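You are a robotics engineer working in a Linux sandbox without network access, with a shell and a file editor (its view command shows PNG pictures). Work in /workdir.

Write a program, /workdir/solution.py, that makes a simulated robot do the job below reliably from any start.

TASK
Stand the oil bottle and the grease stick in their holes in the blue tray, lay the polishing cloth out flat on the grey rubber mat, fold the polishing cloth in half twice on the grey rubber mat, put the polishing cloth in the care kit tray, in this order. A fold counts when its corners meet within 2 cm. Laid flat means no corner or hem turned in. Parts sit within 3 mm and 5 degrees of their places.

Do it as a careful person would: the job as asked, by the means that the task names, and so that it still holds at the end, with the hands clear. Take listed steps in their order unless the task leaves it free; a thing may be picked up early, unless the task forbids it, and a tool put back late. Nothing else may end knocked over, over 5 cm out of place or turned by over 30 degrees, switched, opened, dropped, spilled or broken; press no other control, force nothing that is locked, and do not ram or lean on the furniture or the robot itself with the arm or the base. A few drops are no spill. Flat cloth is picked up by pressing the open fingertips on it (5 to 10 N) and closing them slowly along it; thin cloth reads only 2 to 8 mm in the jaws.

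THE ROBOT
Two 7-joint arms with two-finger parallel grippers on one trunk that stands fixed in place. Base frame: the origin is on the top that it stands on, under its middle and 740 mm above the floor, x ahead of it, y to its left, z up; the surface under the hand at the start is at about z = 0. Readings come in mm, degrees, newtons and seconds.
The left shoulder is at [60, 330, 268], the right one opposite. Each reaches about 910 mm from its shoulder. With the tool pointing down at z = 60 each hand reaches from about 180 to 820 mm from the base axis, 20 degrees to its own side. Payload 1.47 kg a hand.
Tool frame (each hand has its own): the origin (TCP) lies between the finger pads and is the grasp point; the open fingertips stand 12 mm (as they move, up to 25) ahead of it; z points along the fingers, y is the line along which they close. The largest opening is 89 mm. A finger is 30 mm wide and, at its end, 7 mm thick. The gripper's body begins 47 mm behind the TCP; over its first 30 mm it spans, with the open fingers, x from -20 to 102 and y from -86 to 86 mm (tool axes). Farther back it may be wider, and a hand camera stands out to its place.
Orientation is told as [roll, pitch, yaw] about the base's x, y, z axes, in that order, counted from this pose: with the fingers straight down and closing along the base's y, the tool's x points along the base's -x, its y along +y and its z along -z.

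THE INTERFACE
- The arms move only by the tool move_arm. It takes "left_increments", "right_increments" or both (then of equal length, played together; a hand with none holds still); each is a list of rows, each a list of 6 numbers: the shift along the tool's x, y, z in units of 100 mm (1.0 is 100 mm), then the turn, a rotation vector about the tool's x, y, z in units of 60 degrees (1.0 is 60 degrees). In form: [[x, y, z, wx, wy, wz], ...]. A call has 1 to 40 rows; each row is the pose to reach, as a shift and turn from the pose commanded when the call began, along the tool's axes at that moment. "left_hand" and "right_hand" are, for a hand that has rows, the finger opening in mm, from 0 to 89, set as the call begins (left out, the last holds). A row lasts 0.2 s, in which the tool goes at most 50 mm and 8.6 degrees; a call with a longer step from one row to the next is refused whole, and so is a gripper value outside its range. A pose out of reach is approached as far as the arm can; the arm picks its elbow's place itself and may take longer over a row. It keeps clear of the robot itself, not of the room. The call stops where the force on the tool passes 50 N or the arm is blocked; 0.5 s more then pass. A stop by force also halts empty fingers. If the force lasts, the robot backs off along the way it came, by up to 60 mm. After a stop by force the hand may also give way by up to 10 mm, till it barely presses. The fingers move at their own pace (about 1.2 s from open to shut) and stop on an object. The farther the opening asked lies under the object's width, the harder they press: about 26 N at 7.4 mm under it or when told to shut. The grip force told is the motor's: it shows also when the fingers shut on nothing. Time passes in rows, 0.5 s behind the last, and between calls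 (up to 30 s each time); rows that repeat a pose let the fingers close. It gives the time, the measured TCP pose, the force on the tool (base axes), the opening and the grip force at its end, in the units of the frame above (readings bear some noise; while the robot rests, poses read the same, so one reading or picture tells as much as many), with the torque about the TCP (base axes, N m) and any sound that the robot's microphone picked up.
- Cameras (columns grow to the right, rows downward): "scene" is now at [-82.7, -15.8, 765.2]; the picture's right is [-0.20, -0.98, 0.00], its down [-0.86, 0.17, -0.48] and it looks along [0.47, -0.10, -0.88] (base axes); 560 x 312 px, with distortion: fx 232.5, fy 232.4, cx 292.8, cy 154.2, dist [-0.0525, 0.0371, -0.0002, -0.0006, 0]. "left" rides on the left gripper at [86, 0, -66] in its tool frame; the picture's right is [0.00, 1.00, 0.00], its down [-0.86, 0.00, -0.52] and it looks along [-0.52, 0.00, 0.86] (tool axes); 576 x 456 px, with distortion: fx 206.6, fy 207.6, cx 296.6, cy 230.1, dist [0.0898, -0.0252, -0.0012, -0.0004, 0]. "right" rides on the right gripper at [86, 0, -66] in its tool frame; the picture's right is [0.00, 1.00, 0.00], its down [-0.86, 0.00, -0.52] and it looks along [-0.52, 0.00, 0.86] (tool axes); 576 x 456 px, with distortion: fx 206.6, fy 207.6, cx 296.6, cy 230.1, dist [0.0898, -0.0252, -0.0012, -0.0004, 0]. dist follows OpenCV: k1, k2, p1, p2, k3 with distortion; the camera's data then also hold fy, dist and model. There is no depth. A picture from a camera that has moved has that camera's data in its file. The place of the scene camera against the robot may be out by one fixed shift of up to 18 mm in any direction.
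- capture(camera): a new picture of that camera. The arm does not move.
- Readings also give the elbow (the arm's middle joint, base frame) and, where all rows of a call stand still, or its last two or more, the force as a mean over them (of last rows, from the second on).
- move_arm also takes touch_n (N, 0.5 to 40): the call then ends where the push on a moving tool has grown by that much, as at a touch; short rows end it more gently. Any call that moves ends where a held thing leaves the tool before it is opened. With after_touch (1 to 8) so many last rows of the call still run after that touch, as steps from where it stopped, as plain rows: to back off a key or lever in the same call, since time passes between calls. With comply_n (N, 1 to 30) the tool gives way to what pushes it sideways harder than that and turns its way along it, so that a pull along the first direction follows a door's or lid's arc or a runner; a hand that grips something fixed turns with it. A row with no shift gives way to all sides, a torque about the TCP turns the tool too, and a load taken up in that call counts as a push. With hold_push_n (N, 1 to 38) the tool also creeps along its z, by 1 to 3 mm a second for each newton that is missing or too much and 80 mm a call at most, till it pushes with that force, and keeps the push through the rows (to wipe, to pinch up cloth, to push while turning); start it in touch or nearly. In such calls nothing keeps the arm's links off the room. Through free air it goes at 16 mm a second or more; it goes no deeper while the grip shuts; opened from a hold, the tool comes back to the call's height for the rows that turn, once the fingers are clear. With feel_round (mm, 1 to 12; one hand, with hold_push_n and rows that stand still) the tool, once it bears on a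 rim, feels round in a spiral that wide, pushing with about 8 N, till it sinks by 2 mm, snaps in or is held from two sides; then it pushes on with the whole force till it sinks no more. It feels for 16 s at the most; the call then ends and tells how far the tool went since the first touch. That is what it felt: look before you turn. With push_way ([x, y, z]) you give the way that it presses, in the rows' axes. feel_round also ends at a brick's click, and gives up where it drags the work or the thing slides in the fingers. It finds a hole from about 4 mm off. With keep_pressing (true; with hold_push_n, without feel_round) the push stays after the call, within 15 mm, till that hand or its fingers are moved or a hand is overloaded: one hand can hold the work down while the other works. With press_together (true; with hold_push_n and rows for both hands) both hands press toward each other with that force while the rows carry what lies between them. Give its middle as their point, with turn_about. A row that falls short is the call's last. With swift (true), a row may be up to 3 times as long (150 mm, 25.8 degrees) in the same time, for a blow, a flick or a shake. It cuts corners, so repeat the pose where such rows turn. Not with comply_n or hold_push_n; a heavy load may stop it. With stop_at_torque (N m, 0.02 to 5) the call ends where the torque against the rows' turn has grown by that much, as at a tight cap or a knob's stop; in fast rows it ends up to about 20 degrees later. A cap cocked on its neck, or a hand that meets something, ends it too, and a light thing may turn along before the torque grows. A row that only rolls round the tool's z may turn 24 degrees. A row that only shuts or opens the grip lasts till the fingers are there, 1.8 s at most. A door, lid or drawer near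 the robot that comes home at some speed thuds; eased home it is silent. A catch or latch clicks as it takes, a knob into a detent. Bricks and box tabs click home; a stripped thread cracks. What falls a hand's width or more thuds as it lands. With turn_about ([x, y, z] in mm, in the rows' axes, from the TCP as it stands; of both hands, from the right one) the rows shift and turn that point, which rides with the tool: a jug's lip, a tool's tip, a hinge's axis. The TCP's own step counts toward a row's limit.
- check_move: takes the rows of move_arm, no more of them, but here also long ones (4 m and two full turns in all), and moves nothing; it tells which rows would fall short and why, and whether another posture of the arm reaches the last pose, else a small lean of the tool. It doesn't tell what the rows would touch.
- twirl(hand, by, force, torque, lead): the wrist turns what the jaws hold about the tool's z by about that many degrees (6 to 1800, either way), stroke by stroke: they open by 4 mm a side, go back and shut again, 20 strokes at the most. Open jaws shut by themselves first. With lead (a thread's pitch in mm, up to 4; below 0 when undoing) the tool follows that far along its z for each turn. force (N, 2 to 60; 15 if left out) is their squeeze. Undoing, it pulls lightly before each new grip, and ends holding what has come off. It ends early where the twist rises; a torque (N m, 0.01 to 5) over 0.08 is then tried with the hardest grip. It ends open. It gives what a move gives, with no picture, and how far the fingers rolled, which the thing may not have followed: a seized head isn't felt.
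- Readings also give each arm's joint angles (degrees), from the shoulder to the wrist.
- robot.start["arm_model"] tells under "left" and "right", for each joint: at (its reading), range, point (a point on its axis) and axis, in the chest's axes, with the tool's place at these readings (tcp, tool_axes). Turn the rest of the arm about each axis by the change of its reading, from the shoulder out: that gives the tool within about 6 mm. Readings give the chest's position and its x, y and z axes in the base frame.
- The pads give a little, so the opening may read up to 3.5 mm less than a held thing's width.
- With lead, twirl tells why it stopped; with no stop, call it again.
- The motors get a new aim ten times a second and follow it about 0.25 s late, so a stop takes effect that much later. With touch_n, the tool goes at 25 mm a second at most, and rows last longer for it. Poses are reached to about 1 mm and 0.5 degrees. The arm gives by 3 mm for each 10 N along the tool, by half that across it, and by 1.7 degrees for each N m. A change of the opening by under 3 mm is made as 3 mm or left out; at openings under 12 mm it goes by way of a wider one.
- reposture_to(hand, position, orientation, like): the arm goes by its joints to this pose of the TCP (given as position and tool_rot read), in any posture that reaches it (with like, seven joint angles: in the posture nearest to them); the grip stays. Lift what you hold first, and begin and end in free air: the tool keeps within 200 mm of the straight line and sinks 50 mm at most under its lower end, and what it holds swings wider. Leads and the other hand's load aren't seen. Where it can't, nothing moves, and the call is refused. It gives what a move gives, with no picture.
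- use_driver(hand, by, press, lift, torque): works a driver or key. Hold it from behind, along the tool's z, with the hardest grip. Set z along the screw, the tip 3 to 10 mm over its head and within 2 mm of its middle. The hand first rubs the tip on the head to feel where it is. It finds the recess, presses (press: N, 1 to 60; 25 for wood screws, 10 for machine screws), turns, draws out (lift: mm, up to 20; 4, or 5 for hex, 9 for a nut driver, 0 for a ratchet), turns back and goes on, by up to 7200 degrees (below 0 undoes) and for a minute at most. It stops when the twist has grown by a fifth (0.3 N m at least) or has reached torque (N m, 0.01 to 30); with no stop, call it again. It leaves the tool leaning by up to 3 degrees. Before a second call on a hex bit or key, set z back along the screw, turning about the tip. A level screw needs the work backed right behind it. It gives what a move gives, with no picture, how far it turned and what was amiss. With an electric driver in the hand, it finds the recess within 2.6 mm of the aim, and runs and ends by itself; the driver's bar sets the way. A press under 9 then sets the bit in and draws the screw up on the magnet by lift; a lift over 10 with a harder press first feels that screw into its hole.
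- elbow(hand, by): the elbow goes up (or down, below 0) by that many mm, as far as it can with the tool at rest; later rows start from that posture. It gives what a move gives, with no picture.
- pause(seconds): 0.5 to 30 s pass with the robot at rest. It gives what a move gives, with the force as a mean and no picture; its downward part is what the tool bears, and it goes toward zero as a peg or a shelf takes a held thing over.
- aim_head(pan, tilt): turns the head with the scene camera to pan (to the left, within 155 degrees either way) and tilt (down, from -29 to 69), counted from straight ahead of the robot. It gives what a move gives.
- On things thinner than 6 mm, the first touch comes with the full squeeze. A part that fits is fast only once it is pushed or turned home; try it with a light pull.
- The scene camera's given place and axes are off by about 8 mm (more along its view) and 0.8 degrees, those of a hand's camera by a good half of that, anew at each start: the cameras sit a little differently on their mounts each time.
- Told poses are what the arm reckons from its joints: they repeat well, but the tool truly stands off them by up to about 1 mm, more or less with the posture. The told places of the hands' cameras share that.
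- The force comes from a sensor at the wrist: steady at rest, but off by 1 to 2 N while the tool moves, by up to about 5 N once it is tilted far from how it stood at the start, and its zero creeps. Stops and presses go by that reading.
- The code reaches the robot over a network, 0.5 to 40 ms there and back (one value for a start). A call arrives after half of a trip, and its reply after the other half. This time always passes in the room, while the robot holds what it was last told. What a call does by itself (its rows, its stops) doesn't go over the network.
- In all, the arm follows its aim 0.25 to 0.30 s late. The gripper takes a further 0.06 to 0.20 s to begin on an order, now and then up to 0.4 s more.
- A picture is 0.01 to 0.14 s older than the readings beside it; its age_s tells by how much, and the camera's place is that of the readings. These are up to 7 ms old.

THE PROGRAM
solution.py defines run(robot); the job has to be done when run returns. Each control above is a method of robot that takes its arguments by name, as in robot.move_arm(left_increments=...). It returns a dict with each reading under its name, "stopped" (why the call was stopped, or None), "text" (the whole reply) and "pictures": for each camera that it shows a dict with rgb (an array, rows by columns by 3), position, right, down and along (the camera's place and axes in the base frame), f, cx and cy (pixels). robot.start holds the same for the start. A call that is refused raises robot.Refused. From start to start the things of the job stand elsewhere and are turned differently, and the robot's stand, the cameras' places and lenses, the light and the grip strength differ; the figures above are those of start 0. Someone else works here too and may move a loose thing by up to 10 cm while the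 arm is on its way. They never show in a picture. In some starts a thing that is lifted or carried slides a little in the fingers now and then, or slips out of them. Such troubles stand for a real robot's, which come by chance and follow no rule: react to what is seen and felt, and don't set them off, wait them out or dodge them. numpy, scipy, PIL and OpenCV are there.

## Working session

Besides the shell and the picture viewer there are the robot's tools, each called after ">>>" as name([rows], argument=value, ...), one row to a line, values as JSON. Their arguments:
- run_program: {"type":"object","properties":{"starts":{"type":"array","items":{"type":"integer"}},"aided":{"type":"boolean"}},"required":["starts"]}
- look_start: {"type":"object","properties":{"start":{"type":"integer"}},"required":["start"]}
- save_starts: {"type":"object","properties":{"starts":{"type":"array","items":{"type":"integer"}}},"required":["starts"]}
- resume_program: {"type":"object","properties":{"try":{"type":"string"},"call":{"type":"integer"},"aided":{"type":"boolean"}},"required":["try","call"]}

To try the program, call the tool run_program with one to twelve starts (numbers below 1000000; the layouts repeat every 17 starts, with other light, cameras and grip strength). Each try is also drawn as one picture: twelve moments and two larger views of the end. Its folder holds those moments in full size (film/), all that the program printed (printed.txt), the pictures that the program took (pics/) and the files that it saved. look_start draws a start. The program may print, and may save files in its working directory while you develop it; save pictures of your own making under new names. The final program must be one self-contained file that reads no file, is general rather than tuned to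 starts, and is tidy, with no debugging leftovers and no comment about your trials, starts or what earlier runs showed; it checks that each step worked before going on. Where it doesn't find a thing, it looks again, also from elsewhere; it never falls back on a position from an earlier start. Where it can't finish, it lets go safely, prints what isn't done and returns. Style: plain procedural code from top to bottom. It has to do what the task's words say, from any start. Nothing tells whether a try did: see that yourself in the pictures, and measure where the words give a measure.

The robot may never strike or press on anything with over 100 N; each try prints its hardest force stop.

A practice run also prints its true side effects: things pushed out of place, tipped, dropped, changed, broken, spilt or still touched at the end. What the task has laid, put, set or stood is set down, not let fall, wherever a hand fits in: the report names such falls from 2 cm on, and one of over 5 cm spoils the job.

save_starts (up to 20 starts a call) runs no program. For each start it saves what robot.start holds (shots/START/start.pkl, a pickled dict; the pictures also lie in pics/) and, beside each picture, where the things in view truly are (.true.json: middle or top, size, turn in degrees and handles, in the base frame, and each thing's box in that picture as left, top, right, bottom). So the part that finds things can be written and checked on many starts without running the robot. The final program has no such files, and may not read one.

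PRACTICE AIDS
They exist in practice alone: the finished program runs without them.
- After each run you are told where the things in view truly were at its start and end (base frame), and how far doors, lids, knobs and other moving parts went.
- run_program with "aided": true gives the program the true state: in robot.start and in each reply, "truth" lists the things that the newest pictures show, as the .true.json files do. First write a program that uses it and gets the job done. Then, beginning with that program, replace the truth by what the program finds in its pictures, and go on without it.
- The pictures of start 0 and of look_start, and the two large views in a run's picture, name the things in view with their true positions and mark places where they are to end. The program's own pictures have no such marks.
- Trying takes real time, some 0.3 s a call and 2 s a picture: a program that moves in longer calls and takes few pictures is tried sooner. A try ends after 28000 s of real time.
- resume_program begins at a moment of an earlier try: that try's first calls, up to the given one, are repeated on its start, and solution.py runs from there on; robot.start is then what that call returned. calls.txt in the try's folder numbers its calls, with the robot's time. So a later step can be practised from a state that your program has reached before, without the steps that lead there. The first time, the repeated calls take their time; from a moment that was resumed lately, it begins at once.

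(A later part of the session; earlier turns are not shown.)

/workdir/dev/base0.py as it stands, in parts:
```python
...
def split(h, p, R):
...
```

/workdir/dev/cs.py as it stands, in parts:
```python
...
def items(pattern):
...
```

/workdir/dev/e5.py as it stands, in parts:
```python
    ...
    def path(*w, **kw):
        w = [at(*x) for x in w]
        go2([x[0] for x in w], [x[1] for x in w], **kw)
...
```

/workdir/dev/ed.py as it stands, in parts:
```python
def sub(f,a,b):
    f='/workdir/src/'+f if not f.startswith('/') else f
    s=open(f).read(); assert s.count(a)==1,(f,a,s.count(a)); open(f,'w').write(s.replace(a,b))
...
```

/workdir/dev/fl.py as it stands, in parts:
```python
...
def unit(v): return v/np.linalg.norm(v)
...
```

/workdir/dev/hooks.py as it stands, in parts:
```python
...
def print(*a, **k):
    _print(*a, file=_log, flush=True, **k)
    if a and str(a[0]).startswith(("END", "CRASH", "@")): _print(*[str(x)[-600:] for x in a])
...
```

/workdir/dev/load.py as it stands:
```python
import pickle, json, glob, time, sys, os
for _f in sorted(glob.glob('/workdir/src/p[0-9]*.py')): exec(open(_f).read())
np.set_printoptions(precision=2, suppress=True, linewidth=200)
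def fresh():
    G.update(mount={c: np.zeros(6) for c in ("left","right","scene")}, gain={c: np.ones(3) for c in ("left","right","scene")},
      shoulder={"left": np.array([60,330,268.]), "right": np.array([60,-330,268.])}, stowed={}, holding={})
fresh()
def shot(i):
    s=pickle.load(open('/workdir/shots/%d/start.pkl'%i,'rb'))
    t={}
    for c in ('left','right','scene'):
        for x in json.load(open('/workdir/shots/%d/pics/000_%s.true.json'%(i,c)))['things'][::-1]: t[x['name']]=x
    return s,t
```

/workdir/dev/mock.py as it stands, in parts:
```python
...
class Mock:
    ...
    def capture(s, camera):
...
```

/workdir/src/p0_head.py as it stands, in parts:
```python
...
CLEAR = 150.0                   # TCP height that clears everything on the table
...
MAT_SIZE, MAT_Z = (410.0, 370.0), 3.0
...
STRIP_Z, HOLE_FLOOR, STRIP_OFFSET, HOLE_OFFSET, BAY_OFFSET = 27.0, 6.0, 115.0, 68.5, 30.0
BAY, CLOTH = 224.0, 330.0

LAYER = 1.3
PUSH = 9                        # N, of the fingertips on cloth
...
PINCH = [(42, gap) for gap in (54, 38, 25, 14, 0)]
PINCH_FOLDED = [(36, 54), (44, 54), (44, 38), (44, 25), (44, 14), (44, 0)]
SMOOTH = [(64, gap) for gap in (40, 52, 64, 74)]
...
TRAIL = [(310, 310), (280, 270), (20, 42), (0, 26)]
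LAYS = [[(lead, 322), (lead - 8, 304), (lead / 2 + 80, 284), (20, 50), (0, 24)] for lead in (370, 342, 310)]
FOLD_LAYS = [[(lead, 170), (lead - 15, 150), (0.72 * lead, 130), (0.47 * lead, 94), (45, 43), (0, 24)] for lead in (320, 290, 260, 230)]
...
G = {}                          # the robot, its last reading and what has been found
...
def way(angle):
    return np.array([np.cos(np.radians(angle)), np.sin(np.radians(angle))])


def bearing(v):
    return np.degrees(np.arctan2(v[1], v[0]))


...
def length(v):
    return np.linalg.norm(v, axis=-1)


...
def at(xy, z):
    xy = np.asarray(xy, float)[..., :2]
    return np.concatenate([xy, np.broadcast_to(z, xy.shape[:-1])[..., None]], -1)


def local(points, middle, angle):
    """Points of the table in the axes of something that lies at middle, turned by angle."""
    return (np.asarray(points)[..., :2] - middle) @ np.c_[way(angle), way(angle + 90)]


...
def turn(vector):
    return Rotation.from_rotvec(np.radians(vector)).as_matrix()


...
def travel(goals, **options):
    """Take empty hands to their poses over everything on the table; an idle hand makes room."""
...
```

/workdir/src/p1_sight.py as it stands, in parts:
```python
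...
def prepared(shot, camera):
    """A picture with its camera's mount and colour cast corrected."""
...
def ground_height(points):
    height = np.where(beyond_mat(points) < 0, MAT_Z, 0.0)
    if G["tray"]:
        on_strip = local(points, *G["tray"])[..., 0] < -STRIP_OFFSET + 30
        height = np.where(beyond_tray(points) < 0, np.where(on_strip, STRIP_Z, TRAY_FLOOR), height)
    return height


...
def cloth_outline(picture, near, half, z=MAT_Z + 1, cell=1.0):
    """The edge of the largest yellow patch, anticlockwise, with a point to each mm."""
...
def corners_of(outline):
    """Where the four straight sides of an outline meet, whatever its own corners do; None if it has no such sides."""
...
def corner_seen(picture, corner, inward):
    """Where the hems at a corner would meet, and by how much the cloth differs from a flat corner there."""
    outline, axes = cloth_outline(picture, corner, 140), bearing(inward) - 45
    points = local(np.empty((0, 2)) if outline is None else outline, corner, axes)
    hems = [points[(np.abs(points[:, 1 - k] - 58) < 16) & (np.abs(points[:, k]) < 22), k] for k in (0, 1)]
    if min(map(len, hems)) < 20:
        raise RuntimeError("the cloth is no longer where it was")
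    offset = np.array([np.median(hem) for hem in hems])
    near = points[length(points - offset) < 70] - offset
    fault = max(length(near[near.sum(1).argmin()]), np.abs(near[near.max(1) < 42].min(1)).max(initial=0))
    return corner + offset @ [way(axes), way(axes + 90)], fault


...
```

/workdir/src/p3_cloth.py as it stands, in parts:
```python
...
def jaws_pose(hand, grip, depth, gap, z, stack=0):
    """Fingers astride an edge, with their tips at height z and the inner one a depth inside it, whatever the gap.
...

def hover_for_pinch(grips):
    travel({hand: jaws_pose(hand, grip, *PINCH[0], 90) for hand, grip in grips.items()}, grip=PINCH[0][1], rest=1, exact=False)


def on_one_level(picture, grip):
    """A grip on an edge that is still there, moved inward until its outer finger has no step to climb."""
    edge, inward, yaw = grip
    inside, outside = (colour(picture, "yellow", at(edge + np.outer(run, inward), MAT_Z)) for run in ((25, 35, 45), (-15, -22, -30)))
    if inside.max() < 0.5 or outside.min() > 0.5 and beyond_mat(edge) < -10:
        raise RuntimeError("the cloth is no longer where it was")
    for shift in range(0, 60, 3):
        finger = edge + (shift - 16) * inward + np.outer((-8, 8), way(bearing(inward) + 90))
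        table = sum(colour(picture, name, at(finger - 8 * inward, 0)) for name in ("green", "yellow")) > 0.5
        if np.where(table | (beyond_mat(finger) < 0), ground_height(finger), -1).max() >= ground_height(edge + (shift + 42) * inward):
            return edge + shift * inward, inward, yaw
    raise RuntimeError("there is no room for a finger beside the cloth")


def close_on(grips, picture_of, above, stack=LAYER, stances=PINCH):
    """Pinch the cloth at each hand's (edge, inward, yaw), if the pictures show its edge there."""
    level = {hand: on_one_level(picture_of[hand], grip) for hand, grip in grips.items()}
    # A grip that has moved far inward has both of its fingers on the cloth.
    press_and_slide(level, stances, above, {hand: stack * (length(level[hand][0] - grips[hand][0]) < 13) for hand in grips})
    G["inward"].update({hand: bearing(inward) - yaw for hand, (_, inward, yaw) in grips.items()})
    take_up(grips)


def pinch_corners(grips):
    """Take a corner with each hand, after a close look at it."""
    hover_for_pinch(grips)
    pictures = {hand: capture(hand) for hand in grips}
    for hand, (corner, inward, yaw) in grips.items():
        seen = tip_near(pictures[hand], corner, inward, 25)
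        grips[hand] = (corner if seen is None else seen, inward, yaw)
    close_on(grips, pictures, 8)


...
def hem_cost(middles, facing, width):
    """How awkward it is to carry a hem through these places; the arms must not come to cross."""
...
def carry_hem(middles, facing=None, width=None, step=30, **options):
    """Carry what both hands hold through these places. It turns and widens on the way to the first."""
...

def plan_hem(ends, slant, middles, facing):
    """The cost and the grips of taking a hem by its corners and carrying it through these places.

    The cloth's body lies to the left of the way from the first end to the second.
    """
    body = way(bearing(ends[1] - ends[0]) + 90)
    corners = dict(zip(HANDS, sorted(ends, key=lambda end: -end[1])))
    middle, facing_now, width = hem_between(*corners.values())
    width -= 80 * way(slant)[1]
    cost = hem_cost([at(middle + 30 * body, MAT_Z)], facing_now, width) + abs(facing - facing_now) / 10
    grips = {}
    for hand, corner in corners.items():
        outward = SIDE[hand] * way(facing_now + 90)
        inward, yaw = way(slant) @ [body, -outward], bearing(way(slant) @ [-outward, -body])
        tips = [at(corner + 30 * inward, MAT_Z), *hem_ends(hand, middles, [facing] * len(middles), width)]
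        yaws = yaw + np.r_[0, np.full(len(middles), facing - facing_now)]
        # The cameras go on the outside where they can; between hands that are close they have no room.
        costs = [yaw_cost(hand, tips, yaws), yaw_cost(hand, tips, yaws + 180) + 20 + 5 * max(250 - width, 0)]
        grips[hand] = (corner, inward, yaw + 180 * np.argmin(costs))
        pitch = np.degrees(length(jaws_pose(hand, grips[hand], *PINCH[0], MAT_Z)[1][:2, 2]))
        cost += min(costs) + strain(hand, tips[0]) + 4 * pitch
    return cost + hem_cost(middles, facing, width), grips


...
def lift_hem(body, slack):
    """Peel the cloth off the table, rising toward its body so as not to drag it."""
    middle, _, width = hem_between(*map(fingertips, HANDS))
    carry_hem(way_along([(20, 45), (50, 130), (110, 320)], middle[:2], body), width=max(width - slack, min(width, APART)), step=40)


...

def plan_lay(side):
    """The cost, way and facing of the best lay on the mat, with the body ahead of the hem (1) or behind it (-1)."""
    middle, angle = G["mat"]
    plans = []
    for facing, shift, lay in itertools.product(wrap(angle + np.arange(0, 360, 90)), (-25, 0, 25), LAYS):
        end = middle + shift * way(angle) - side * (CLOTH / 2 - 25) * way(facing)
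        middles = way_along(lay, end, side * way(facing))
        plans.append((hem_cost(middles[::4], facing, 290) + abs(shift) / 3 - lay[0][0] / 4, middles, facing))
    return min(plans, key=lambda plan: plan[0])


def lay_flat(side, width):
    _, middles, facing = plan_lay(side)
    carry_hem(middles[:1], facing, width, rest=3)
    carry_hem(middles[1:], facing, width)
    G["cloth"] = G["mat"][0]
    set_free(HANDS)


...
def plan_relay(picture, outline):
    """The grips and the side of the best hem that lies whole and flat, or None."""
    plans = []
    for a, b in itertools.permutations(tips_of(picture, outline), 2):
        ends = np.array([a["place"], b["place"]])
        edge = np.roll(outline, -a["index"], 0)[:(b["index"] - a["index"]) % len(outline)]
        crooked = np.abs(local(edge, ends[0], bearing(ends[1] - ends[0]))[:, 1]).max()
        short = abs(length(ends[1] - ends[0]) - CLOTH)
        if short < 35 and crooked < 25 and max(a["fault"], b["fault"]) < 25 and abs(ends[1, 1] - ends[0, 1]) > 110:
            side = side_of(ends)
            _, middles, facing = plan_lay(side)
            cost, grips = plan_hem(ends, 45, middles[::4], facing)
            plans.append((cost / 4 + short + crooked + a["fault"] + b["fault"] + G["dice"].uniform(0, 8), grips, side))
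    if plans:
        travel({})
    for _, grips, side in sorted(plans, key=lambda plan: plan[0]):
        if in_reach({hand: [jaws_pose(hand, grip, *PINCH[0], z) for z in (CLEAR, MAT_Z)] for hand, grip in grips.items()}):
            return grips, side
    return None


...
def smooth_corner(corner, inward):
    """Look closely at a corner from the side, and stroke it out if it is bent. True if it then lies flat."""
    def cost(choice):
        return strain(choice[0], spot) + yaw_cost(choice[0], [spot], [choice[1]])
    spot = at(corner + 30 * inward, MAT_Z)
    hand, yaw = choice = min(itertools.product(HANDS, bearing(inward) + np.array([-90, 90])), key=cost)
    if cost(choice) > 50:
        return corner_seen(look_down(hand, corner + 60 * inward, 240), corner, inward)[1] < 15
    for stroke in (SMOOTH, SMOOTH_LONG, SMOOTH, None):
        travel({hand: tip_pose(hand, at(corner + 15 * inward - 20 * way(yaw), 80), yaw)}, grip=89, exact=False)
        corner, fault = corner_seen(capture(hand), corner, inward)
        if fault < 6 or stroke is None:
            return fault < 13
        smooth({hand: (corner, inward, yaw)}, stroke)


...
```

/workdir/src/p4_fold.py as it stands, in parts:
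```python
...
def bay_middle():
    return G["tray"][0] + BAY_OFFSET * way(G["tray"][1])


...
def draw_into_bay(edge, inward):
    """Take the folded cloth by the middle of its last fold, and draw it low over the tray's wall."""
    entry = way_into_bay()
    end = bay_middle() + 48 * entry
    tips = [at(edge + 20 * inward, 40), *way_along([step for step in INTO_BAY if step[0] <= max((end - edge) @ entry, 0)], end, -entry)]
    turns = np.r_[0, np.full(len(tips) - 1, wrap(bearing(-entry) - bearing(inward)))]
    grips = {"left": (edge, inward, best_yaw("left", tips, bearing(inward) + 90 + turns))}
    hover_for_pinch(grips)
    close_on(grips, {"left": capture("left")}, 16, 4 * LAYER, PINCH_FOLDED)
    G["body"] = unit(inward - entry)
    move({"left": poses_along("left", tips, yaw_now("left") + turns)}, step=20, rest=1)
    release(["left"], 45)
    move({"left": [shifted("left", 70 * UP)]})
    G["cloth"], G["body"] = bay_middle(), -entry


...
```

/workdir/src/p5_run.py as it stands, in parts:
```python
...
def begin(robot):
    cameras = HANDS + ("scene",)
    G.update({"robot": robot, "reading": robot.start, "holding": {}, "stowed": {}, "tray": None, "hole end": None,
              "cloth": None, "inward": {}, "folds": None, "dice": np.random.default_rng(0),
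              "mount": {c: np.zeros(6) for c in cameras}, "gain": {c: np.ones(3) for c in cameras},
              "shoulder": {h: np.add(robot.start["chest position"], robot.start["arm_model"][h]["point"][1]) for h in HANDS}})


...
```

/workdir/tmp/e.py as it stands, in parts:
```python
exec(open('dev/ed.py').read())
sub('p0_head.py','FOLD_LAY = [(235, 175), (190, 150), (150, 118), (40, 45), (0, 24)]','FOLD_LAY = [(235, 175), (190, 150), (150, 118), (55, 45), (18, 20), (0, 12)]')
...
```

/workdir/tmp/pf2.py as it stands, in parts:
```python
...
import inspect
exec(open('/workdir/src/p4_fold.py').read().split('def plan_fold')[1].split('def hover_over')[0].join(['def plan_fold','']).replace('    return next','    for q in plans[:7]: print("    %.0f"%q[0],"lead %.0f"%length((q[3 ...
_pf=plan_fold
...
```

```bash
cd /workdir; cat > tmp/cm.py <<'E'
exec(open('/workdir/dev/cs.py').read())
rows=[]; glob_c={}
for f,(k,fault,err,z),lead in items('086_start*'):
    folder=os.path.dirname(f); prev=[g for g in sorted(glob.glob(folder+'/v*find_cloth-flatt*.pkl')) if g<f and '_s_' not in g][-1]
    if prev not in glob_c:
        d=pickle.load(open(prev,'rb')); G.update(d['G']); glob_c[prev]=corners_of(cloth_outline(prepared(d['pic'],d['cam']),G['mat'][0],420))
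    cs=glob_c[prev]
    d=pickle.load(open(f,'rb')); G.update(d['G']); pic=prepared(d['pic'],d['cam']); c=np.array(d['all']['polishing cloth']['own_corners'],float)
    g=cs[length(cs-c[k,:2]).argmin()]; inward=unit(cs.mean(0)-g)
    q,fl=corner_seen(pic,g,inward)
    o=cloth_outline(pic,q,140,cell=0.7); p=local(o,q,bearing(inward)); p=p[length(p)<70]; tip=p[p[:,0].argmin()]
    w=lambda t: np.ptp(p[p[:,0]<tip[0]+t,1])
    a=local(o,q,bearing(inward)-45); a=a[length(a)<70]; dev=a[(a.max(1)<45)&(a.max(1)>18)].min(1)
    rows.append((max(err,z-7),'%s c%d f%2.0f e%2d z%2d | w3 %2.0f w6 %2.0f tip(%3.0f %3.0f) glob %2.0f tg %2.0f dev %2.0f %2.0f'%(folder.split('start')[1],k,fl,err,z,w(3),w(6),*tip,length(q-g),length(c[k,:2]-g),dev.min(),dev.max())))
for i,r in enumerate(sorted(rows)): print(r[1],end='  ||  ' if i%2==0 else '\n')
E
python3 tmp/cm.py | sed -E 's/ +/ /g'
```

```text
18 c1 f 3 e 1 z 6 | w3 11 w6 18 tip( 2 2) glob 2 tg 1 dev -3 0 || 18 c2 f 4 e 1 z 7 | w3 8 w6 13 tip( 1 3) glob 4 tg 3 dev -1 1
19 c3 f 4 e 1 z 4 | w3 8 w6 14 tip( 2 3) glob 6 tg 6 dev -3 2 || 30 c3 f 4 e 1 z 4 | w3 8 w6 14 tip( 3 -1) glob 0 tg 1 dev -1 1
32 c0 f 2 e 1 z 4 | w3 8 w6 14 tip( 0 1) glob 3 tg 4 dev -2 0 || 32 c3 f 4 e 1 z 4 | w3 8 w6 15 tip( 3 2) glob 10 tg 9 dev -2 3
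17 c1 f 2 e 2 z 1 | w3 11 w6 17 tip( 2 1) glob 3 tg 1 dev -1 0 || 18 c3 f 5 e 2 z 4 | w3 10 w6 18 tip( 1 -2) glob 4 tg 6 dev -5 -0
22 c2 f 3 e 2 z 4 | w3 8 w6 14 tip( 2 2) glob 4 tg 4 dev -2 3 || 24 c2 f 2 e 2 z 7 | w3 8 w6 14 tip( 1 2) glob 7 tg 5 dev -1 1
27 c2 f 4 e 2 z 4 | w3 9 w6 16 tip( 4 2) glob 5 tg 6 dev -1 3 || 30 c0 f 3 e 2 z 6 | w3 8 w6 15 tip( -1 1) glob 3 tg 1 dev -2 -0
30 c2 f 2 e 2 z 5 | w3 8 w6 15 tip( -0 0) glob 5 tg 4 dev -2 0 || 31 c1 f 4 e 2 z 4 | w3 10 w6 17 tip( 1 -0) glob 1 tg 1 dev -4 2
32 c1 f 4 e 2 z 4 | w3 8 w6 14 tip( 2 -4) glob 3 tg 5 dev -3 3 || 32 c2 f 3 e 2 z 4 | w3 8 w6 13 tip( 2 0) glob 4 tg 3 dev -0 1
33 c1 f 5 e 2 z 4 | w3 9 w6 15 tip( 1 4) glob 7 tg 8 dev -3 2 || 17 c2 f 3 e 3 z 4 | w3 8 w6 14 tip( 2 -1) glob 2 tg 1 dev -0 1
18 c0 f 3 e 3 z 7 | w3 9 w6 15 tip( -1 2) glob 4 tg 7 dev -3 -1 || 19 c0 f 2 e 3 z 4 | w3 7 w6 14 tip( 1 1) glob 4 tg 3 dev -1 0
24 c1 f 7 e 3 z 4 | w3 8 w6 14 tip( 7 3) glob 4 tg 3 dev -2 6 || 27 c3 f 4 e 3 z10 | w3 7 w6 13 tip( 1 -4) glob 1 tg 1 dev -1 2
30 c1 f 4 e 3 z 4 | w3 10 w6 18 tip( 4 3) glob 1 tg 3 dev -4 3 || 30 c2 f 2 e 3 z 4 | w3 9 w6 15 tip( 2 -1) glob 3 tg 1 dev 0 1
31 c0 f 5 e 3 z10 | w3 8 w6 13 tip( 0 4) glob 2 tg 2 dev -0 1 || 31 c3 f 4 e 3 z 4 | w3 9 w6 14 tip( 2 2) glob 2 tg 4 dev -3 1
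33 c3 f 5 e 3 z 4 | w3 8 w6 15 tip( 3 3) glob 5 tg 8 dev -2 1 || 17 c0 f 8 e 4 z10 | w3 9 w6 14 tip( 2 7) glob 5 tg 9 dev -2 2
19 c2 f 3 e 4 z 4 | w3 8 w6 13 tip( -2 0) glob 4 tg 9 dev -2 -1 || 22 c0 f 2 e 4 z 4 | w3 8 w6 13 tip( -1 1) glob 0 tg 4 dev -2 0
22 c3 f 3 e 4 z 4 | w3 8 w6 14 tip( 2 -1) glob 3 tg 5 dev -2 2 || 31 c1 f 7 e 4 z 4 | w3 12 w6 20 tip( 6 1) glob 1 tg 3 dev -1 3
31 c2 f 4 e 4 z 4 | w3 9 w6 15 tip( -3 -0) glob 3 tg 6 dev -3 -1 || 32 c0 f 6 e 4 z 4 | w3 9 w6 15 tip( 6 2) glob 2 tg 2 dev -1 3
33 c2 f 4 e 4 z 4 | w3 9 w6 14 tip( -2 3) glob 3 tg 7 dev -3 0 || 17 c0 f 6 e 5 z10 | w3 8 w6 13 tip( 0 6) glob 6 tg 11 dev -2 1
19 c1 f 5 e 5 z 4 | w3 7 w6 14 tip( 2 -5) glob 3 tg 5 dev -2 3 || 22 c1 f 3 e 5 z 4 | w3 11 w6 19 tip( 3 0) glob 1 tg 5 dev -3 1
22 c2 f 6 e 5 z 4 | w3 9 w6 16 tip( 5 2) glob 4 tg 5 dev -1 4 || 24 c0 f 5 e 5 z 4 | w3 8 w6 13 tip( -2 4) glob 4 tg 8 dev -4 -0
24 c1 f 6 e 5 z 4 | w3 9 w6 15 tip( 3 4) glob 5 tg 9 dev -1 2 || 30 c0 f 6 e 5 z 4 | w3 9 w6 15 tip( -3 -4) glob 1 tg 7 dev -5 -1
32 c1 f 9 e 5 z 4 | w3 10 w6 16 tip( 9 -3) glob 3 tg 7 dev -3 7 || 27 c1 f 7 e 6 z12 | w3 11 w6 19 tip( 6 3) glob 2 tg 6 dev 1 3
27 c1 f10 e 6 z12 | w3 10 w6 16 tip( 5 9) glob 4 tg 6 dev -3 4 || 19 c1 f 7 e 7 z 4 | w3 10 w6 18 tip( 5 -3) glob 2 tg 7 dev -1 3
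22 c3 f 9 e 7 z 4 | w3 13 w6 23 tip( 8 -0) glob 4 tg 10 dev 0 3 || 24 c3 f 7 e 7 z 4 | w3 10 w6 17 tip( 6 -1) glob 0 tg 7 dev -2 5
24 c3 f 7 e 7 z 4 | w3 12 w6 20 tip( 7 -0) glob 1 tg 8 dev -2 5 || 27 c0 f 3 e 2 z14 | w3 9 w6 15 tip( -1 4) glob 1 tg 2 dev -3 -0
27 c1 f 8 e 7 z12 | w3 12 w6 19 tip( 7 3) glob 3 tg 5 dev 1 4 || 30 c0 f 3 e 7 z 4 | w3 9 w6 15 tip( -2 -0) glob 2 tg 6 dev -3 0
33 c3 f10 e 7 z 4 | w3 9 w6 17 tip( 8 4) glob 5 tg 12 dev -0 4 || 17 c1 f 7 e 8 z 3 | w3 12 w6 22 tip( 7 -1) glob 3 tg 6 dev -0 2
17 c3 f10 e 8 z 4 | w3 22 w6 31 tip( 9 -4) glob 5 tg 12 dev -5 3 || 18 c1 f 9 e 8 z 4 | w3 25 w6 34 tip( 9 0) glob 4 tg 12 dev -3 0
18 c3 f 8 e 8 z 4 | w3 26 w6 34 tip( 8 1) glob 4 tg 8 dev -5 1 || 24 c3 f 7 e 8 z 4 | w3 11 w6 19 tip( 7 -1) glob 1 tg 8 dev -2 5
24 c3 f 8 e 8 z 4 | w3 14 w6 24 tip( 8 2) glob 1 tg 9 dev -2 3 || 27 c1 f11 e 7 z15 | w3 13 w6 20 tip( 5 9) glob 4 tg 6 dev -4 3
30 c1 f14 e 8 z 4 | w3 19 w6 29 tip( 14 0) glob 1 tg 8 dev -2 9 || 30 c3 f 9 e 8 z 4 | w3 9 w6 18 tip( 9 1) glob 1 tg 7 dev -1 5
17 c3 f12 e 9 z 4 | w3 28 w6 36 tip( 8 -12) glob 3 tg 9 dev -7 1 || 22 c1 f12 e11 z 4 | w3 22 w6 29 tip( 9 -10) glob 1 tg 11 dev -4 3
30 c0 f13 e11 z 4 | w3 15 w6 32 tip( 13 2) glob 3 tg 14 dev 0 5 || 30 c3 f 7 e 6 z18 | w3 16 w6 25 tip( 6 -5) glob 4 tg 4 dev -2 2
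33 c0 f14 e11 z 4 | w3 9 w6 14 tip( 5 -13) glob 3 tg 12 dev -7 13 || 30 c3 f 7 e 8 z19 | w3 23 w6 30 tip( 7 -2) glob 2 tg 7 dev -2 0
17 c3 f18 e13 z 4 | w3 33 w6 38 tip( 10 -16) glob 3 tg 14 dev -7 2 || 18 c1 f17 e13 z12 | w3 10 w6 22 tip( 15 5) glob 5 tg 17 dev -1 11
22 c1 f16 e13 z 4 | w3 28 w6 34 tip( 10 -12) glob 1 tg 13 dev -5 3 || 30 c3 f 7 e 7 z20 | w3 18 w6 27 tip( 6 -5) glob 5 tg 4 dev -3 1
17 c3 f14 e14 z 4 | w3 28 w6 37 tip( 12 -6) glob 4 tg 16 dev -2 3 || 18 c1 f17 e15 z12 | w3 15 w6 29 tip( 16 6) glob 7 tg 21 dev -0 8
24 c0 f15 e 5 z22 | w3 13 w6 22 tip( 4 14) glob 3 tg 2 dev -9 2 || 30 c1 f11 e 9 z23 | w3 26 w6 35 tip( 11 0) glob 2 tg 10 dev -3 2
30 c1 f11 e11 z23 | w3 27 w6 37 tip( 10 2) glob 1 tg 10 dev -3 1 || 30 c3 f15 e17 z15 | w3 32 w6 38 tip( 11 -11) glob 2 tg 15 dev -3 0
22 c1 f18 e18 z 4 | w3 31 w6 36 tip( 12 -13) glob 1 tg 18 dev -4 3 || 33 c0 f11 e19 z 4 | w3 12 w6 19 tip( 6 -4) glob 4 tg 20 dev -2 11
33 c0 f12 e19 z 4 | w3 13 w6 20 tip( 8 -2) glob 4 tg 22 dev -1 12 || 33 c0 f11 e20 z 4 | w3 11 w6 19 tip( 6 -2) glob 3 tg 21 dev -2 11
24 c3 f19 e21 z 4 | w3 12 w6 29 tip( 11 -14) glob 1 tg 23 dev -5 7 || 30 c1 f15 e21 z16 | w3 34 w6 41 tip( 14 6) glob 2 tg 21 dev -3 6
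30 c1 f16 e21 z 4 | w3 15 w6 38 tip( 10 -13) glob 10 tg 11 dev -5 1 || 30 c1 f16 e22 z 4 | w3 14 w6 37 tip( 9 -12) glob 10 tg 12 dev -5 1
30 c1 f16 e22 z20 | w3 36 w6 43 tip( 15 5) glob 2 tg 24 dev -2 7 || 24 c3 f20 e23 z 4 | w3 16 w6 38 tip( 12 -16) glob 1 tg 23 dev -6 4
30 c1 f17 e23 z 4 | w3 13 w6 36 tip( 11 -12) glob 1 tg 23 dev -3 4 || 30 c1 f17 e23 z 4 | w3 14 w6 36 tip( 11 -13) glob 2 tg 22 dev -3 3
30 c3 f16 e25 z 4 | w3 31 w6 39 tip( 11 -10) glob 3 tg 22 dev -3 1 || 30 c3 f16 e26 z 4 | w3 31 w6 40 tip( 11 -11) glob 4 tg 22 dev -3 2
30 c3 f17 e26 z 4 | w3 29 w6 38 tip( 13 -11) glob 3 tg 24 dev -1 4 || 24 c3 f22 e27 z 4 | w3 38 w6 45 tip( 22 -17) glob 2 tg 29 dev -1 15
30 c3 f21 e28 z 4 | w3 32 w6 43 tip( 20 -6) glob 5 tg 24 dev -1 15 || 24 c3 f25 e30 z 4 | w3 38 w6 46 tip( 20 -15) glob 2 tg 32 dev -1 14
```

```bash
cd /workdir; ls runs | grep -E "^0(7[6-9]|8[0-3])" | tr '\n' ' '; cat dev/olib.py; for r in 076 077 078 079 080 081; do echo "== $r"; tail -12 runs/${r}_start4/solution.py | head -0; awk '/^FOLDERS/{f=1} /dev hooks/{f=0} f' runs/${r}_start4/solution.py | tail -9 | cut -c1-200; grep -E "^@" runs/${r}_start4/log.txt | cut -c1-220; grep -E "take_up" runs/${r}_start4/log.txt | tail -1 | grep -oE "g[0-9.]+/[0-9]+|top [0-9]+" | tr '\n' ' '; done
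```

```text
076_start4 077_start4 078_start4 079_start4 080_start4 081_start4 082_start0 082_start1 082_start10 082_start11 082_start2 082_start3 082_start4 082_start5 082_start6 082_start7 082_start8 082_start9 083_start4 def pairs():
    c = true_corners(); return "pairs %.0f" % max(length(c[i] - c[j]) for i in range(4) for j in range(i))
def offs(body, order=None):
    c = true_corners()
    if "order" not in D: D["order"] = np.argsort(c[:, 2])
    c = c[D["order"]]; l = local(c, c[0, :2], bearing(body))
    return " ".join("(%3.0f %3.0f z%2.0f)" % (*p, z) for p, z in zip(l, c[:, 2])) + " top %d " % D["truth"]["polishing cloth"]["top_z"] + pairs()
def try_stow(profile, lift, end=58, wipe=0):
    picture = prepared(D["pic"], "left"); outline = cloth_outline(picture, G["cloth"], 420); box = box_of(outline)
    edge, inward = edge_middle(box, outline, -G["body"]); print("@ mat ", offs(inward))
    entry = way_into_bay()
    tips = [at(edge + 20 * inward, lift), *way_along(profile, bay_middle() + end * entry, -entry)]
    turns = np.r_[0, np.full(len(profile), wrap(bearing(-entry) - bearing(inward)))]
    grips = {"left": (edge, inward, best_yaw("left", tips, bearing(inward) + 90 + turns))}
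    hover_for_pinch(grips)
    close_on(grips, {"left": capture("left")}, 16, 4 * LAYER, PINCH_FOLDED); print("@ grip", offs(inward), reading("left", "finger_gap"))
    poses = poses_along("left", tips, yaw_now("left") + turns)
    move({"left": poses[:2]}, step=20, rest=1); print("@ gate", offs(-entry))
    move({"left": poses[2:]}, step=20, rest=1); print("@ end ", offs(-entry))
    release(["left"], 45)
    move({"left": [shifted("left", 70 * UP)]}); print("@ free", offs(-entry), local(true_corners(), bay_middle(), bearing(entry))[:, 0])
    G["cloth"] = bay_middle(); look_at_cloth("left", G["cloth"], 200)
    if wipe:
        corner = true_corners()[:, :2].mean(0); mid = bay_middle(); side = np.sign((corner - mid) @ way(bearing(entry) + 90)) * way(bearing(entry) + 90)
        spot = at(corner + 70 * entry - 35 * side, 12); yaw = yaw_now("left")
        travel({"left": tip_pose("left", spot + 50 * UP, yaw)}, grip=20)
        move({"left": [tip_pose("left", spot + 10 * UP, yaw)]}, rest=2); press_on(["left"])
        p, R = pose_of("left")
        work_pressed({"left": [(p - at(k * wipe / 3 * entry, 0), R) for k in (0, 1, 2, 3, 3)]})
        move({"left": [shifted("left", 70 * UP)]}); print("@ wipe", offs(-entry)); look_at_cloth("left", G["cloth"], 200)
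def try_wipe(by, back=60, inside=30, gap=20, across=False):
    body = G["body"]; corner = true_corners()[:, :2].mean(0)
    side = np.sign((corner - G["cloth"]) @ way(bearing(body) + 90)) * way(bearing(body) + 90)
    spot = at(corner - back * body - inside * side, 14); yaw = best_yaw("left", [spot], [bearing(body) + (0 if across else 90)])
    print("@ before", offs(body))
    travel({"left": tip_pose("left", spot + 40 * UP, yaw)}, grip=gap)
    move({"left": [tip_pose("left", spot + 8 * UP, yaw)]}, rest=2); press_on(["left"]); print("@ pressed", offs(body))
    for k in range(2):
        p, R = pose_of("left")
        work_pressed({"left": [(p + at(k * by / 4 * body, 0), R) for k in (0, 1, 2, 2)]}); print("@ wiping", offs(body), np.round(reading("left", "contact_force")))
    move({"left": [shifted("left", 50 * UP)]}); print("@ wiped", offs(body))
    G["survey"] = G["survey"]; D["pic"] = G["robot"].capture(camera="left")["pictures"]["left"]
    look_at_cloth("left", G["cloth"]); D["pic"] = G["robot"].capture(camera="left")["pictures"]["left"]
== 076
def spread(body):
    c = true_corners(); l = local(c, c[:, :2].mean(0), bearing(body))
    return " ".join("(%3.0f %3.0f z%2.0f)" % (*p, z) for p, z in zip(l, c[:, 2])) + " top %d " % D["truth"]["polishing cloth"]["top_z"] + pairs()
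def run(robot):
    resume(robot)
    fold(2); print("@ fold2", spread(G["body"]))
    stow_cloth(); print("@ tray", spread(way(45)), _cloth())
    find_cloth()

@ resumed /workdir/runs/069_start4/v004_l_look_at_cloth-find_cloth-lying.pkl
@ fold2 ( -3   3 z 4) (  2   0 z 8) (  8  -4 z10) ( -7   0 z14) top 36 pairs 7 7 11 11 14 16
== 077
FOLDERS = ["076_start4"]
def pairs():
    c = true_corners(); return "pairs " + " ".join("%.0f" % v for v in sorted(length(c[i] - c[j]) for i in range(4) for j in range(i))[:6])
def run(robot):
    resume(robot)
    stow_cloth(); print("@ tray", local(true_corners(), bay_middle(), 45), _cloth(), pairs())
    find_cloth()

@ resumed /workdir/runs/076_start4/v005_l_look_at_cloth-find_cloth-lying.pkl
== 078
FOLDERS = ["076_start4"]
def run(robot):
    resume(robot); try_stow(INTO_BAY, 50, wipe=12)

@ resumed /workdir/runs/076_start4/v005_l_look_at_cloth-find_cloth-lying.pkl
@ mat  (  0   0 z 4) (  5  -3 z 8) ( 11  -7 z10) ( -4  -3 z14) top 36 pairs 16
@ grip (  0   0 z 4) ( 11  -1 z 8) ( 16  -5 z11) (  1  -2 z15) top 29 pairs 18 12.0
@ gate (  0   0 z 4) (  6  -0 z 9) (  8  -3 z11) ( -9   2 z14) top 89 pairs 19
@ end  (  0   0 z 5) (  2   1 z12) (  5  -2 z15) (-16  -3 z17) top 45 pairs 21
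@ free (  0   0 z 5) (  2   1 z12) (  5  -2 z15) (-15  -2 z17) top 24 pairs 20 [-94.9 -97.  -99.8 -80. ]
@ wipe (  0   0 z 5) (  2   1 z11) (  5  -2 z13) (-13  -4 z16) top 22 pairs 18
g12.0/23 top 29 == 079
FOLDERS = ["076_start4"]
def run(robot):
    resume(robot); try_stow([(260,160),(200,150),(140,115),(45,50),(0,22)], 150)

@ resumed /workdir/runs/076_start4/v005_l_look_at_cloth-find_cloth-lying.pkl
@ mat  (  0   0 z 4) (  5  -3 z 8) ( 11  -7 z10) ( -4  -3 z14) top 36 pairs 16
@ grip (  0   0 z 4) ( 11  -1 z 8) ( 16  -6 z11) (  1  -2 z15) top 28 pairs 18 12.0
@ gate (  0   0 z 9) (115  22 z 5) (119  18 z 7) ( 30  -2 z27) top 180 pairs 120
@ end  (  0   0 z 6) ( 71  83 z 4) ( 74  78 z 5) (-18  -4 z15) top 46 pairs 125
@ free (  0   0 z 6) ( 71  83 z 4) ( 74  78 z 5) (-18  -4 z15) top 45 pairs 125 [ -92.1 -162.8 -165.6  -73.7]
g12.0/25 top 28 == 080
FOLDERS = ["076_start4"]
DEPTH = 54; PINCH_GAPS = (66, 50, 36, 24, 14, 0)
def run(robot):
    resume(robot); try_wipe(12); try_stow([(215, 52), (150, 52), (70, 45), (20, 32), (0, 22)], 40)

@ resumed /workdir/runs/076_start4/v005_l_look_at_cloth-find_cloth-lying.pkl
@ before (  0   0 z 4) (  5  -3 z 8) ( 11  -7 z10) ( -4  -3 z14) top 36 pairs 16
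@ pressed (  0   0 z 4) (  6  -3 z 8) ( 12  -7 z12) ( -5  -1 z17) top 36 pairs 19
@ wiping (  0   0 z 4) (  5  -3 z 8) ( 11  -7 z11) ( -5  -1 z16) top 36 pairs 18 [3. 1. 7.]
@ wiping (  0   0 z 4) (  5  -3 z 9) ( 11  -7 z12) ( -2   0 z17) top 35 pairs 16 [ 4. -0.  8.]
@ wiped (  0   0 z 4) (  6  -3 z 8) ( 11  -7 z11) (  8  -0 z13) top 35 pairs 15
@ mat  (  0   0 z 4) (  6  -3 z 8) ( 11  -7 z11) (  8   0 z13) top 35 pairs 15
@ grip (  0   0 z 5) ( 11   0 z 7) ( 17  -4 z 9) (  5   0 z13) top 45 pairs 18 4.0
@ gate (  0   0 z 4) (  1  -0 z10) (  4  -2 z12) (-14   4 z14) top 89 pairs 19
@ end  (  0   0 z 6) ( -1   2 z13) (  1  -1 z16) (-18   1 z17) top 62 pairs 21
@ free (  0   0 z 6) ( -1   2 z13) (  1  -0 z16) (-17   1 z17) top 34 pairs 20 [-75.1 -74.4 -76.5 -58.1]
g4.0/5 top 45 == 081
FOLDERS = ["076_start4"]
def run(robot):
    resume(robot); try_stow([(215, 56), (150, 56), (70, 46), (20, 32), (0, 22)], 40)

@ resumed /workdir/runs/076_start4/v005_l_look_at_cloth-find_cloth-lying.pkl
@ mat  (  0   0 z 4) (  5  -3 z 8) ( 11  -7 z10) ( -4  -3 z14) top 36 pairs 16
@ grip (  0   0 z 4) (  6  -3 z 8) ( 12  -7 z10) ( -1  -2 z14) top 36 pairs 15 4.8
@ gate (  0   0 z 4) (  4  -2 z 8) (  6  -4 z10) ( -6   2 z13) top 74 pairs 14
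@ end  (  0   0 z 5) (  2  -1 z 9) (  4  -3 z11) ( -1   4 z14) top 49 pairs 10
@ free (  0   0 z 5) (  2  -1 z 9) (  4  -3 z11) ( -1   4 z14) top 18 pairs 10 [-77.9 -80.  -82.2 -76.5]
g4.8/18 top 36 
```

```bash
cd /workdir; cp -r src old/src_086
cat > tmp/e1.py <<'E'
exec(open('dev/ed.py').read())
f='src/p0_head.py'
sub(f,'''PINCH_FOLDED = [''','''PINCH_FLAT = [(60, gap) for gap in (44, 33, 23, 13, 0)]
PINCH_FOLDED = [''')
sub(f,'''LAYS = [[(lead, 322), (lead - 8, 304), (lead / 2 + 80, 284), (20, 50), (0, 24)] for lead in (370, 342, 310)]''',
'''LAYS = [[(lead, 316), (lead - 45, 272), (20, 50), (0, 24)] for lead in (360, 332, 300)]''')
f='src/p3_cloth.py'
sub(f,'''def hover_for_pinch(grips):
    travel({hand: jaws_pose(hand, grip, *PINCH[0], 90) for hand, grip in grips.items()}, grip=PINCH[0][1], rest=1, exact=False)


def on_one_level(picture, grip):''','''def hover_for_pinch(grips, stances=PINCH):
    travel({hand: jaws_pose(hand, grip, *stances[0], 90) for hand, grip in grips.items()}, grip=stances[0][1], rest=1, exact=False)


def on_one_level(picture, grip, depth, gap):''')
sub(f,"finger = edge + (shift - 16) * inward","finger = edge + (shift + depth - gap - 4) * inward")
sub(f,"ground_height(edge + (shift + 42) * inward)","ground_height(edge + (shift + depth) * inward)")
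sub(f,"on_one_level(picture_of[hand], grip) for","on_one_level(picture_of[hand], grip, *stances[0]) for")
sub(f,'''def pinch_corners(grips):
    """Take a corner with each hand, after a close look at it."""
    hover_for_pinch(grips)''','''def pinch_corners(grips, stack=LAYER, stances=PINCH):
    """Take a corner with each hand, after a close look at it."""
    hover_for_pinch(grips, stances)''')
sub(f,"    close_on(grips, pictures, 8)\n","    close_on(grips, pictures, 8, stack, stances)\n")
sub(f,'''def plan_hem(ends, slant, middles, facing):''','''def plan_hem(ends, middles, facing):''')
sub(f,'''    width -= 80 * way(slant)[1]
''','''    width -= CLOTH - FLAT_WIDTH
''')
sub(f,'''        inward, yaw = way(slant) @ [body, -outward], bearing(way(slant) @ [-outward, -body])
        tips = [at(corner + 30 * inward, MAT_Z),''','''        inward, yaw = unit(body - outward), bearing(-outward - body)
        tips = [at(corner + 40 * inward, MAT_Z),''')
sub(f,"jaws_pose(hand, grips[hand], *PINCH[0], MAT_Z)[1]","jaws_pose(hand, grips[hand], *PINCH_FLAT[0], MAT_Z)[1]")
sub(f,"+ 20 + 5 * max(250 - width, 0)]","+ 20]")
sub(f,"        # The cameras go on the outside where they can; between hands that are close they have no room.\n","        # The cameras go on the outside where they can.\n")
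sub(f,'''def plan_lay(side):''','''def plan_lay(side, width):''')
sub(f,"side * (CLOTH / 2 - 25) * way(facing)","side * (width / 2 - 8) * way(facing)")
sub(f,"hem_cost(middles[::4], facing, 290)","hem_cost(middles[::3], facing, width)")
sub(f,'''    _, middles, facing = plan_lay(side)
    carry_hem(middles[:1], facing, width, rest=3)
    carry_hem(middles[1:], facing, width)
    G["cloth"] = G["mat"][0]
''','''    _, middles, facing = plan_lay(side, width)
    carry_hem(middles[:1], facing, width, rest=3)
    carry_hem(middles[1:], facing, width)
    G["cloth"], G["last hem"] = G["mat"][0], middles[-1][:2]
''')
sub(f,'''    """The grips and the side of the best hem that lies whole and flat, or None."""''','''    """The grips and the side of the best hem that looks whole and flat, or None.

    A hem that is turned in looks much the same, and stays so in the fingers: the one held last has to wait its turn.
    """''')
sub(f,'''            _, middles, facing = plan_lay(side)
            cost, grips = plan_hem(ends, 45, middles[::4], facing)
''','''            _, middles, facing = plan_lay(side, FLAT_WIDTH)
            cost, grips = plan_hem(ends, middles[::3], facing)
            cost += 250 * (G["last hem"] is not None and length(ends.mean(0) - G["last hem"]) < 90)
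''')
sub(f,"jaws_pose(hand, grip, *PINCH[0], z) for z in (CLEAR, MAT_Z)","jaws_pose(hand, grip, *PINCH_FLAT[0], z) for z in (CLEAR, MAT_Z)")
sub(f,'''    pinch_corners(grips)
    lift_hem(side''','''    pinch_corners(grips, 0, PINCH_FLAT)
    lift_hem(side''')
sub(f,"            return fault < 13","            return fault < 10")
sub('src/p0_head.py',"BAY, CLOTH = 224.0, 330.0\n","BAY, CLOTH = 224.0, 330.0\nFLAT_WIDTH = 265.0              # about how far apart the hands hold a hem\n")
sub('src/p5_run.py','"cloth": None, "inward"','"cloth": None, "last hem": None, "inward"')
f='src/p1_sight.py'
sub(f,'''    fault = max(length(near[near.sum(1).argmin()]), np.abs(near[near.max(1) < 42].min(1)).max(initial=0))
''','''    depth, aside = local(near, (0, 0), 45).T
    blunt = np.ptp(aside[depth < depth.min() + 6]) - 14
    fault = max(length(near[depth.argmin()]), blunt, np.abs(near[near.max(1) < 42].min(1)).max(initial=0))
''')
f='src/p4_fold.py'
sub(f,"    end = bay_middle() + 48 * entry\n","    end = bay_middle() + (104 - PINCH_FOLDED[-1][0]) * entry\n")
sub(f,'''    hover_for_pinch(grips)
    close_on(grips, {"left": capture("left")}, 16''','''    hover_for_pinch(grips, PINCH_FOLDED)
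    close_on(grips, {"left": capture("left")}, 16''')
E
python3 tmp/e1.py; cat dev/ed.py; cat tmp/t4.py | head -40; cat dev/mock.py | head -70
```

```text
def sub(f,a,b):
    f='/workdir/src/'+f if not f.startswith('/') else f
    s=open(f).read(); assert s.count(a)==1,(f,a,s.count(a)); open(f,'w').write(s.replace(a,b))
def cut(f,a,b,new):
    f='/workdir/src/'+f
    s=open(f).read(); i=s.index(a); j=s.index(b,i) if b else len(s); open(f,'w').write(s[:i]+new+s[j:])
exec(open('/workdir/dev/mock.py').read())
for f in 'ABC':
    Mock(f); G['folds']=None; G['cloth']=None; M.update(cloth=rect(np.array([200,-150]),10,220,200),taut=[350,350]+[280]*20); M['verbose']=False
    T=time.time()
    flatten(); print(corners_of(find_cloth()[1]), time.time()-T)
    lay_again(*plan_relay(*find_cloth()))
    fold(1); fold(2); print(time.time()-T); stow_cloth(); let_go()
# offline smoke test: kinematic robot, flat-shaded pictures, scripted cloth polygon in M["cloth"]
exec(open('/workdir/dev/load.py').read())
M = {"verbose": False}
class Mock:
    class Refused(Exception): pass
    def __init__(s, folder):
        s.start = shot(0)[0]; begin(s); G['robot'] = s; G['holding'] = {}
        mat, tray = {'A': ((491, 4, 45), (745, 245, -45)), 'B': ((421, 4, 45), (675, 245, -45)), 'C': ((295, 200, 90), (304, 550, 0))}[folder]
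        G.update({'mat': (np.array(mat[:2], float), mat[2]), 'tray': (np.array(tray[:2], float), tray[2]), 'hole end': {'oil bottle': -1, 'grease stick': 1}})
        G['survey'] = prepared(shot({'A': 0, 'B': 1, 'C': 3}[folder])[0]['pictures']['scene'], 'scene')
        G['mount'] = {c: np.zeros(6) for c in G['mount']}; G['gain'] = {c: np.ones(3) for c in G['gain']}
        G['stowed'] = {n: hole_of(n) for n in PARTS}; s.r = dict(s.start, stopped=None); s.rays = {}
    def move_arm(s, **k):
        r = dict(s.r, stopped=None); G['reading'] = s.r
        for h in HANDS:
            rows = k.get(h + '_increments')
            if not rows: continue
            rows = np.array(rows); assert len(rows) <= 40
            p, R = pose_of(h)
            ps = [(p, R)] + [(p + R @ x[:3] * 100, R @ turn(x[3:] * 60)) for x in rows]
            st = np.array([increment(a, b) for a, b in zip(ps, ps[1:])])
            assert length(st[:, :3]).max() < 0.5 and length(st[:, 3:]).max() * 60 < 8.6, st
            if 'touch_n' in k: ps = ps[:-1]; r['stopped'] = 'touch'
            if 'touch_n' in k and len(k.get('right_increments', [])) and len(k.get('left_increments', [])):
                ps = [(at((p[0], SIDE[h] * M['taut'].pop(0) / 2), p[2]), R)]
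            p, R = ps[-1]
            if 'hold_push_n' in k: p = at(p, 28)
            over = max(overreach(h, *x) for x in ps)
            r[h + '_position'] = p; r[h + '_tool_rot'] = Rotation.from_matrix(R @ TOOL_DOWN).as_euler('xyz', degrees=True)
            r[h + '_joint angles'] = [0] * 6 + [wrist_turn(h, p, r[h + '_tool_rot'][2]) - 180]
            if h + '_hand' in k: r[h + '_finger_gap'] = max(k[h + '_hand'], M.get('gap', 4.5))
            if M['verbose'] or over > 5: print(sys._getframe(3).f_code.co_name, h[0], p.round(), r[h + '_tool_rot'].round(), 'J7 %.0f' % r[h + '_joint angles'][6], 'OVER %.0f' % over if over > 5 else '')
        s.r = r
        return r
    def capture(s, camera):
        pic = dict(s.start['pictures'][camera])
        if camera != 'scene':
            p, R = pose_of(camera)
            pic.update(position=p + R @ [86, 0, -66], right=R[:, 1], down=R @ [-.857, 0, -.515], along=R @ [-.515, 0, .857])
        H, W = pic['rgb'].shape[:2]
        if camera not in s.rays:
            uv = np.stack(np.meshgrid(np.arange(W), np.arange(H)), -1).reshape(-1, 1, 2).astype(float)
            xy = cv2.undistortPoints(uv, np.array([[pic['f'], 0, pic['cx']], [0, pic['fy'], pic['cy']], [0, 0, 1]]), np.array(pic['dist'])).reshape(H, W, 2)
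            s.rays[camera] = at(xy, 1)
        ray = s.rays[camera] @ np.array([pic['right'], pic['down'], pic['along']])
        hit = np.array(pic['position'])[:2] + ray[..., :2] * ((4 - pic['position'][2]) / np.minimum(ray[..., 2:], -1e-3))
        rgb = np.zeros((H, W, 3), np.uint8) + np.uint8([35, 85, 70])
        rgb[beyond_mat(hit) < 0] = (130, 135, 140); rgb[beyond_tray(hit) < 0] = (20, 70, 150)
        poly = np.array(M['cloth'], float); poly = poly[::1 if area(poly) > 0 else -1]
        inside = np.all([(hit - a) @ ((b - a)[::-1] * (-1, 1)) > 0 for a, b in zip(poly, np.roll(poly, -1, 0))], 0)
        rgb[inside] = (190, 160, 40)
        return {'pictures': {camera: dict(pic, rgb=rgb)}}
def after(name, f):
    g = globals()[name]
    def w(*a, **k):
        out = g(*a, **k); f(out, *a); return out
    globals()[name] = w
def rect(middle, angle, a, b): return [middle + i * a / 2 * way(angle) + j * b / 2 * way(angle + 90) for i, j in ((1, 1), (-1, 1), (-1, -1), (1, -1))]
def _drag(out, hand):
    p = fingertips(hand)[:2]; e = unit(out - p); n = e[::-1] * (-1, 1)
    M['cloth'] = [p, p + 280 * e + 70 * n, p + 370 * e, p + 280 * e - 70 * n]
def _trail(out, w):
    l, r = (fingertips(h)[:2] for h in HANDS); M['cloth'] = [l, r, r + 290 * out[1] + 150 * unit(l - r)]
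after('drag_out', _drag); after('trail_out', _trail)
after('lay_flat', lambda *a: M.update(cloth=rect(*G['mat'], 330, 330)))

def press_on(hands): G["unloaded"] = {hand: load_of(hand) for hand in hands}
def in_reach(goals): return True
def hem_ahead(*a): return 0
def find_tray(): passTraceback (most recent call last):
  File "/workdir/tmp/e1.py", line 3, in <module>
    sub(f,'''PINCH_FOLDED = [''','''PINCH_FLAT = [(60, gap) for gap in (44, 33, 23, 13, 0)]
    ~~~^^^^^^^^^^^^^^^^^^^^^^^^^^^^^^^^^^^^^^^^^^^^^^^^^^^^^^^^^^^^^^^^^^^^^^^^^^^^^^^^^^^^
    PINCH_FOLDED = [''')
    ^^^^^^^^^^^^^^^^^^^^
  File "<string>", line 3, in sub
FileNotFoundError: [Errno 2] No such file or directory: '/workdir/src/src/p0_head.py'
```

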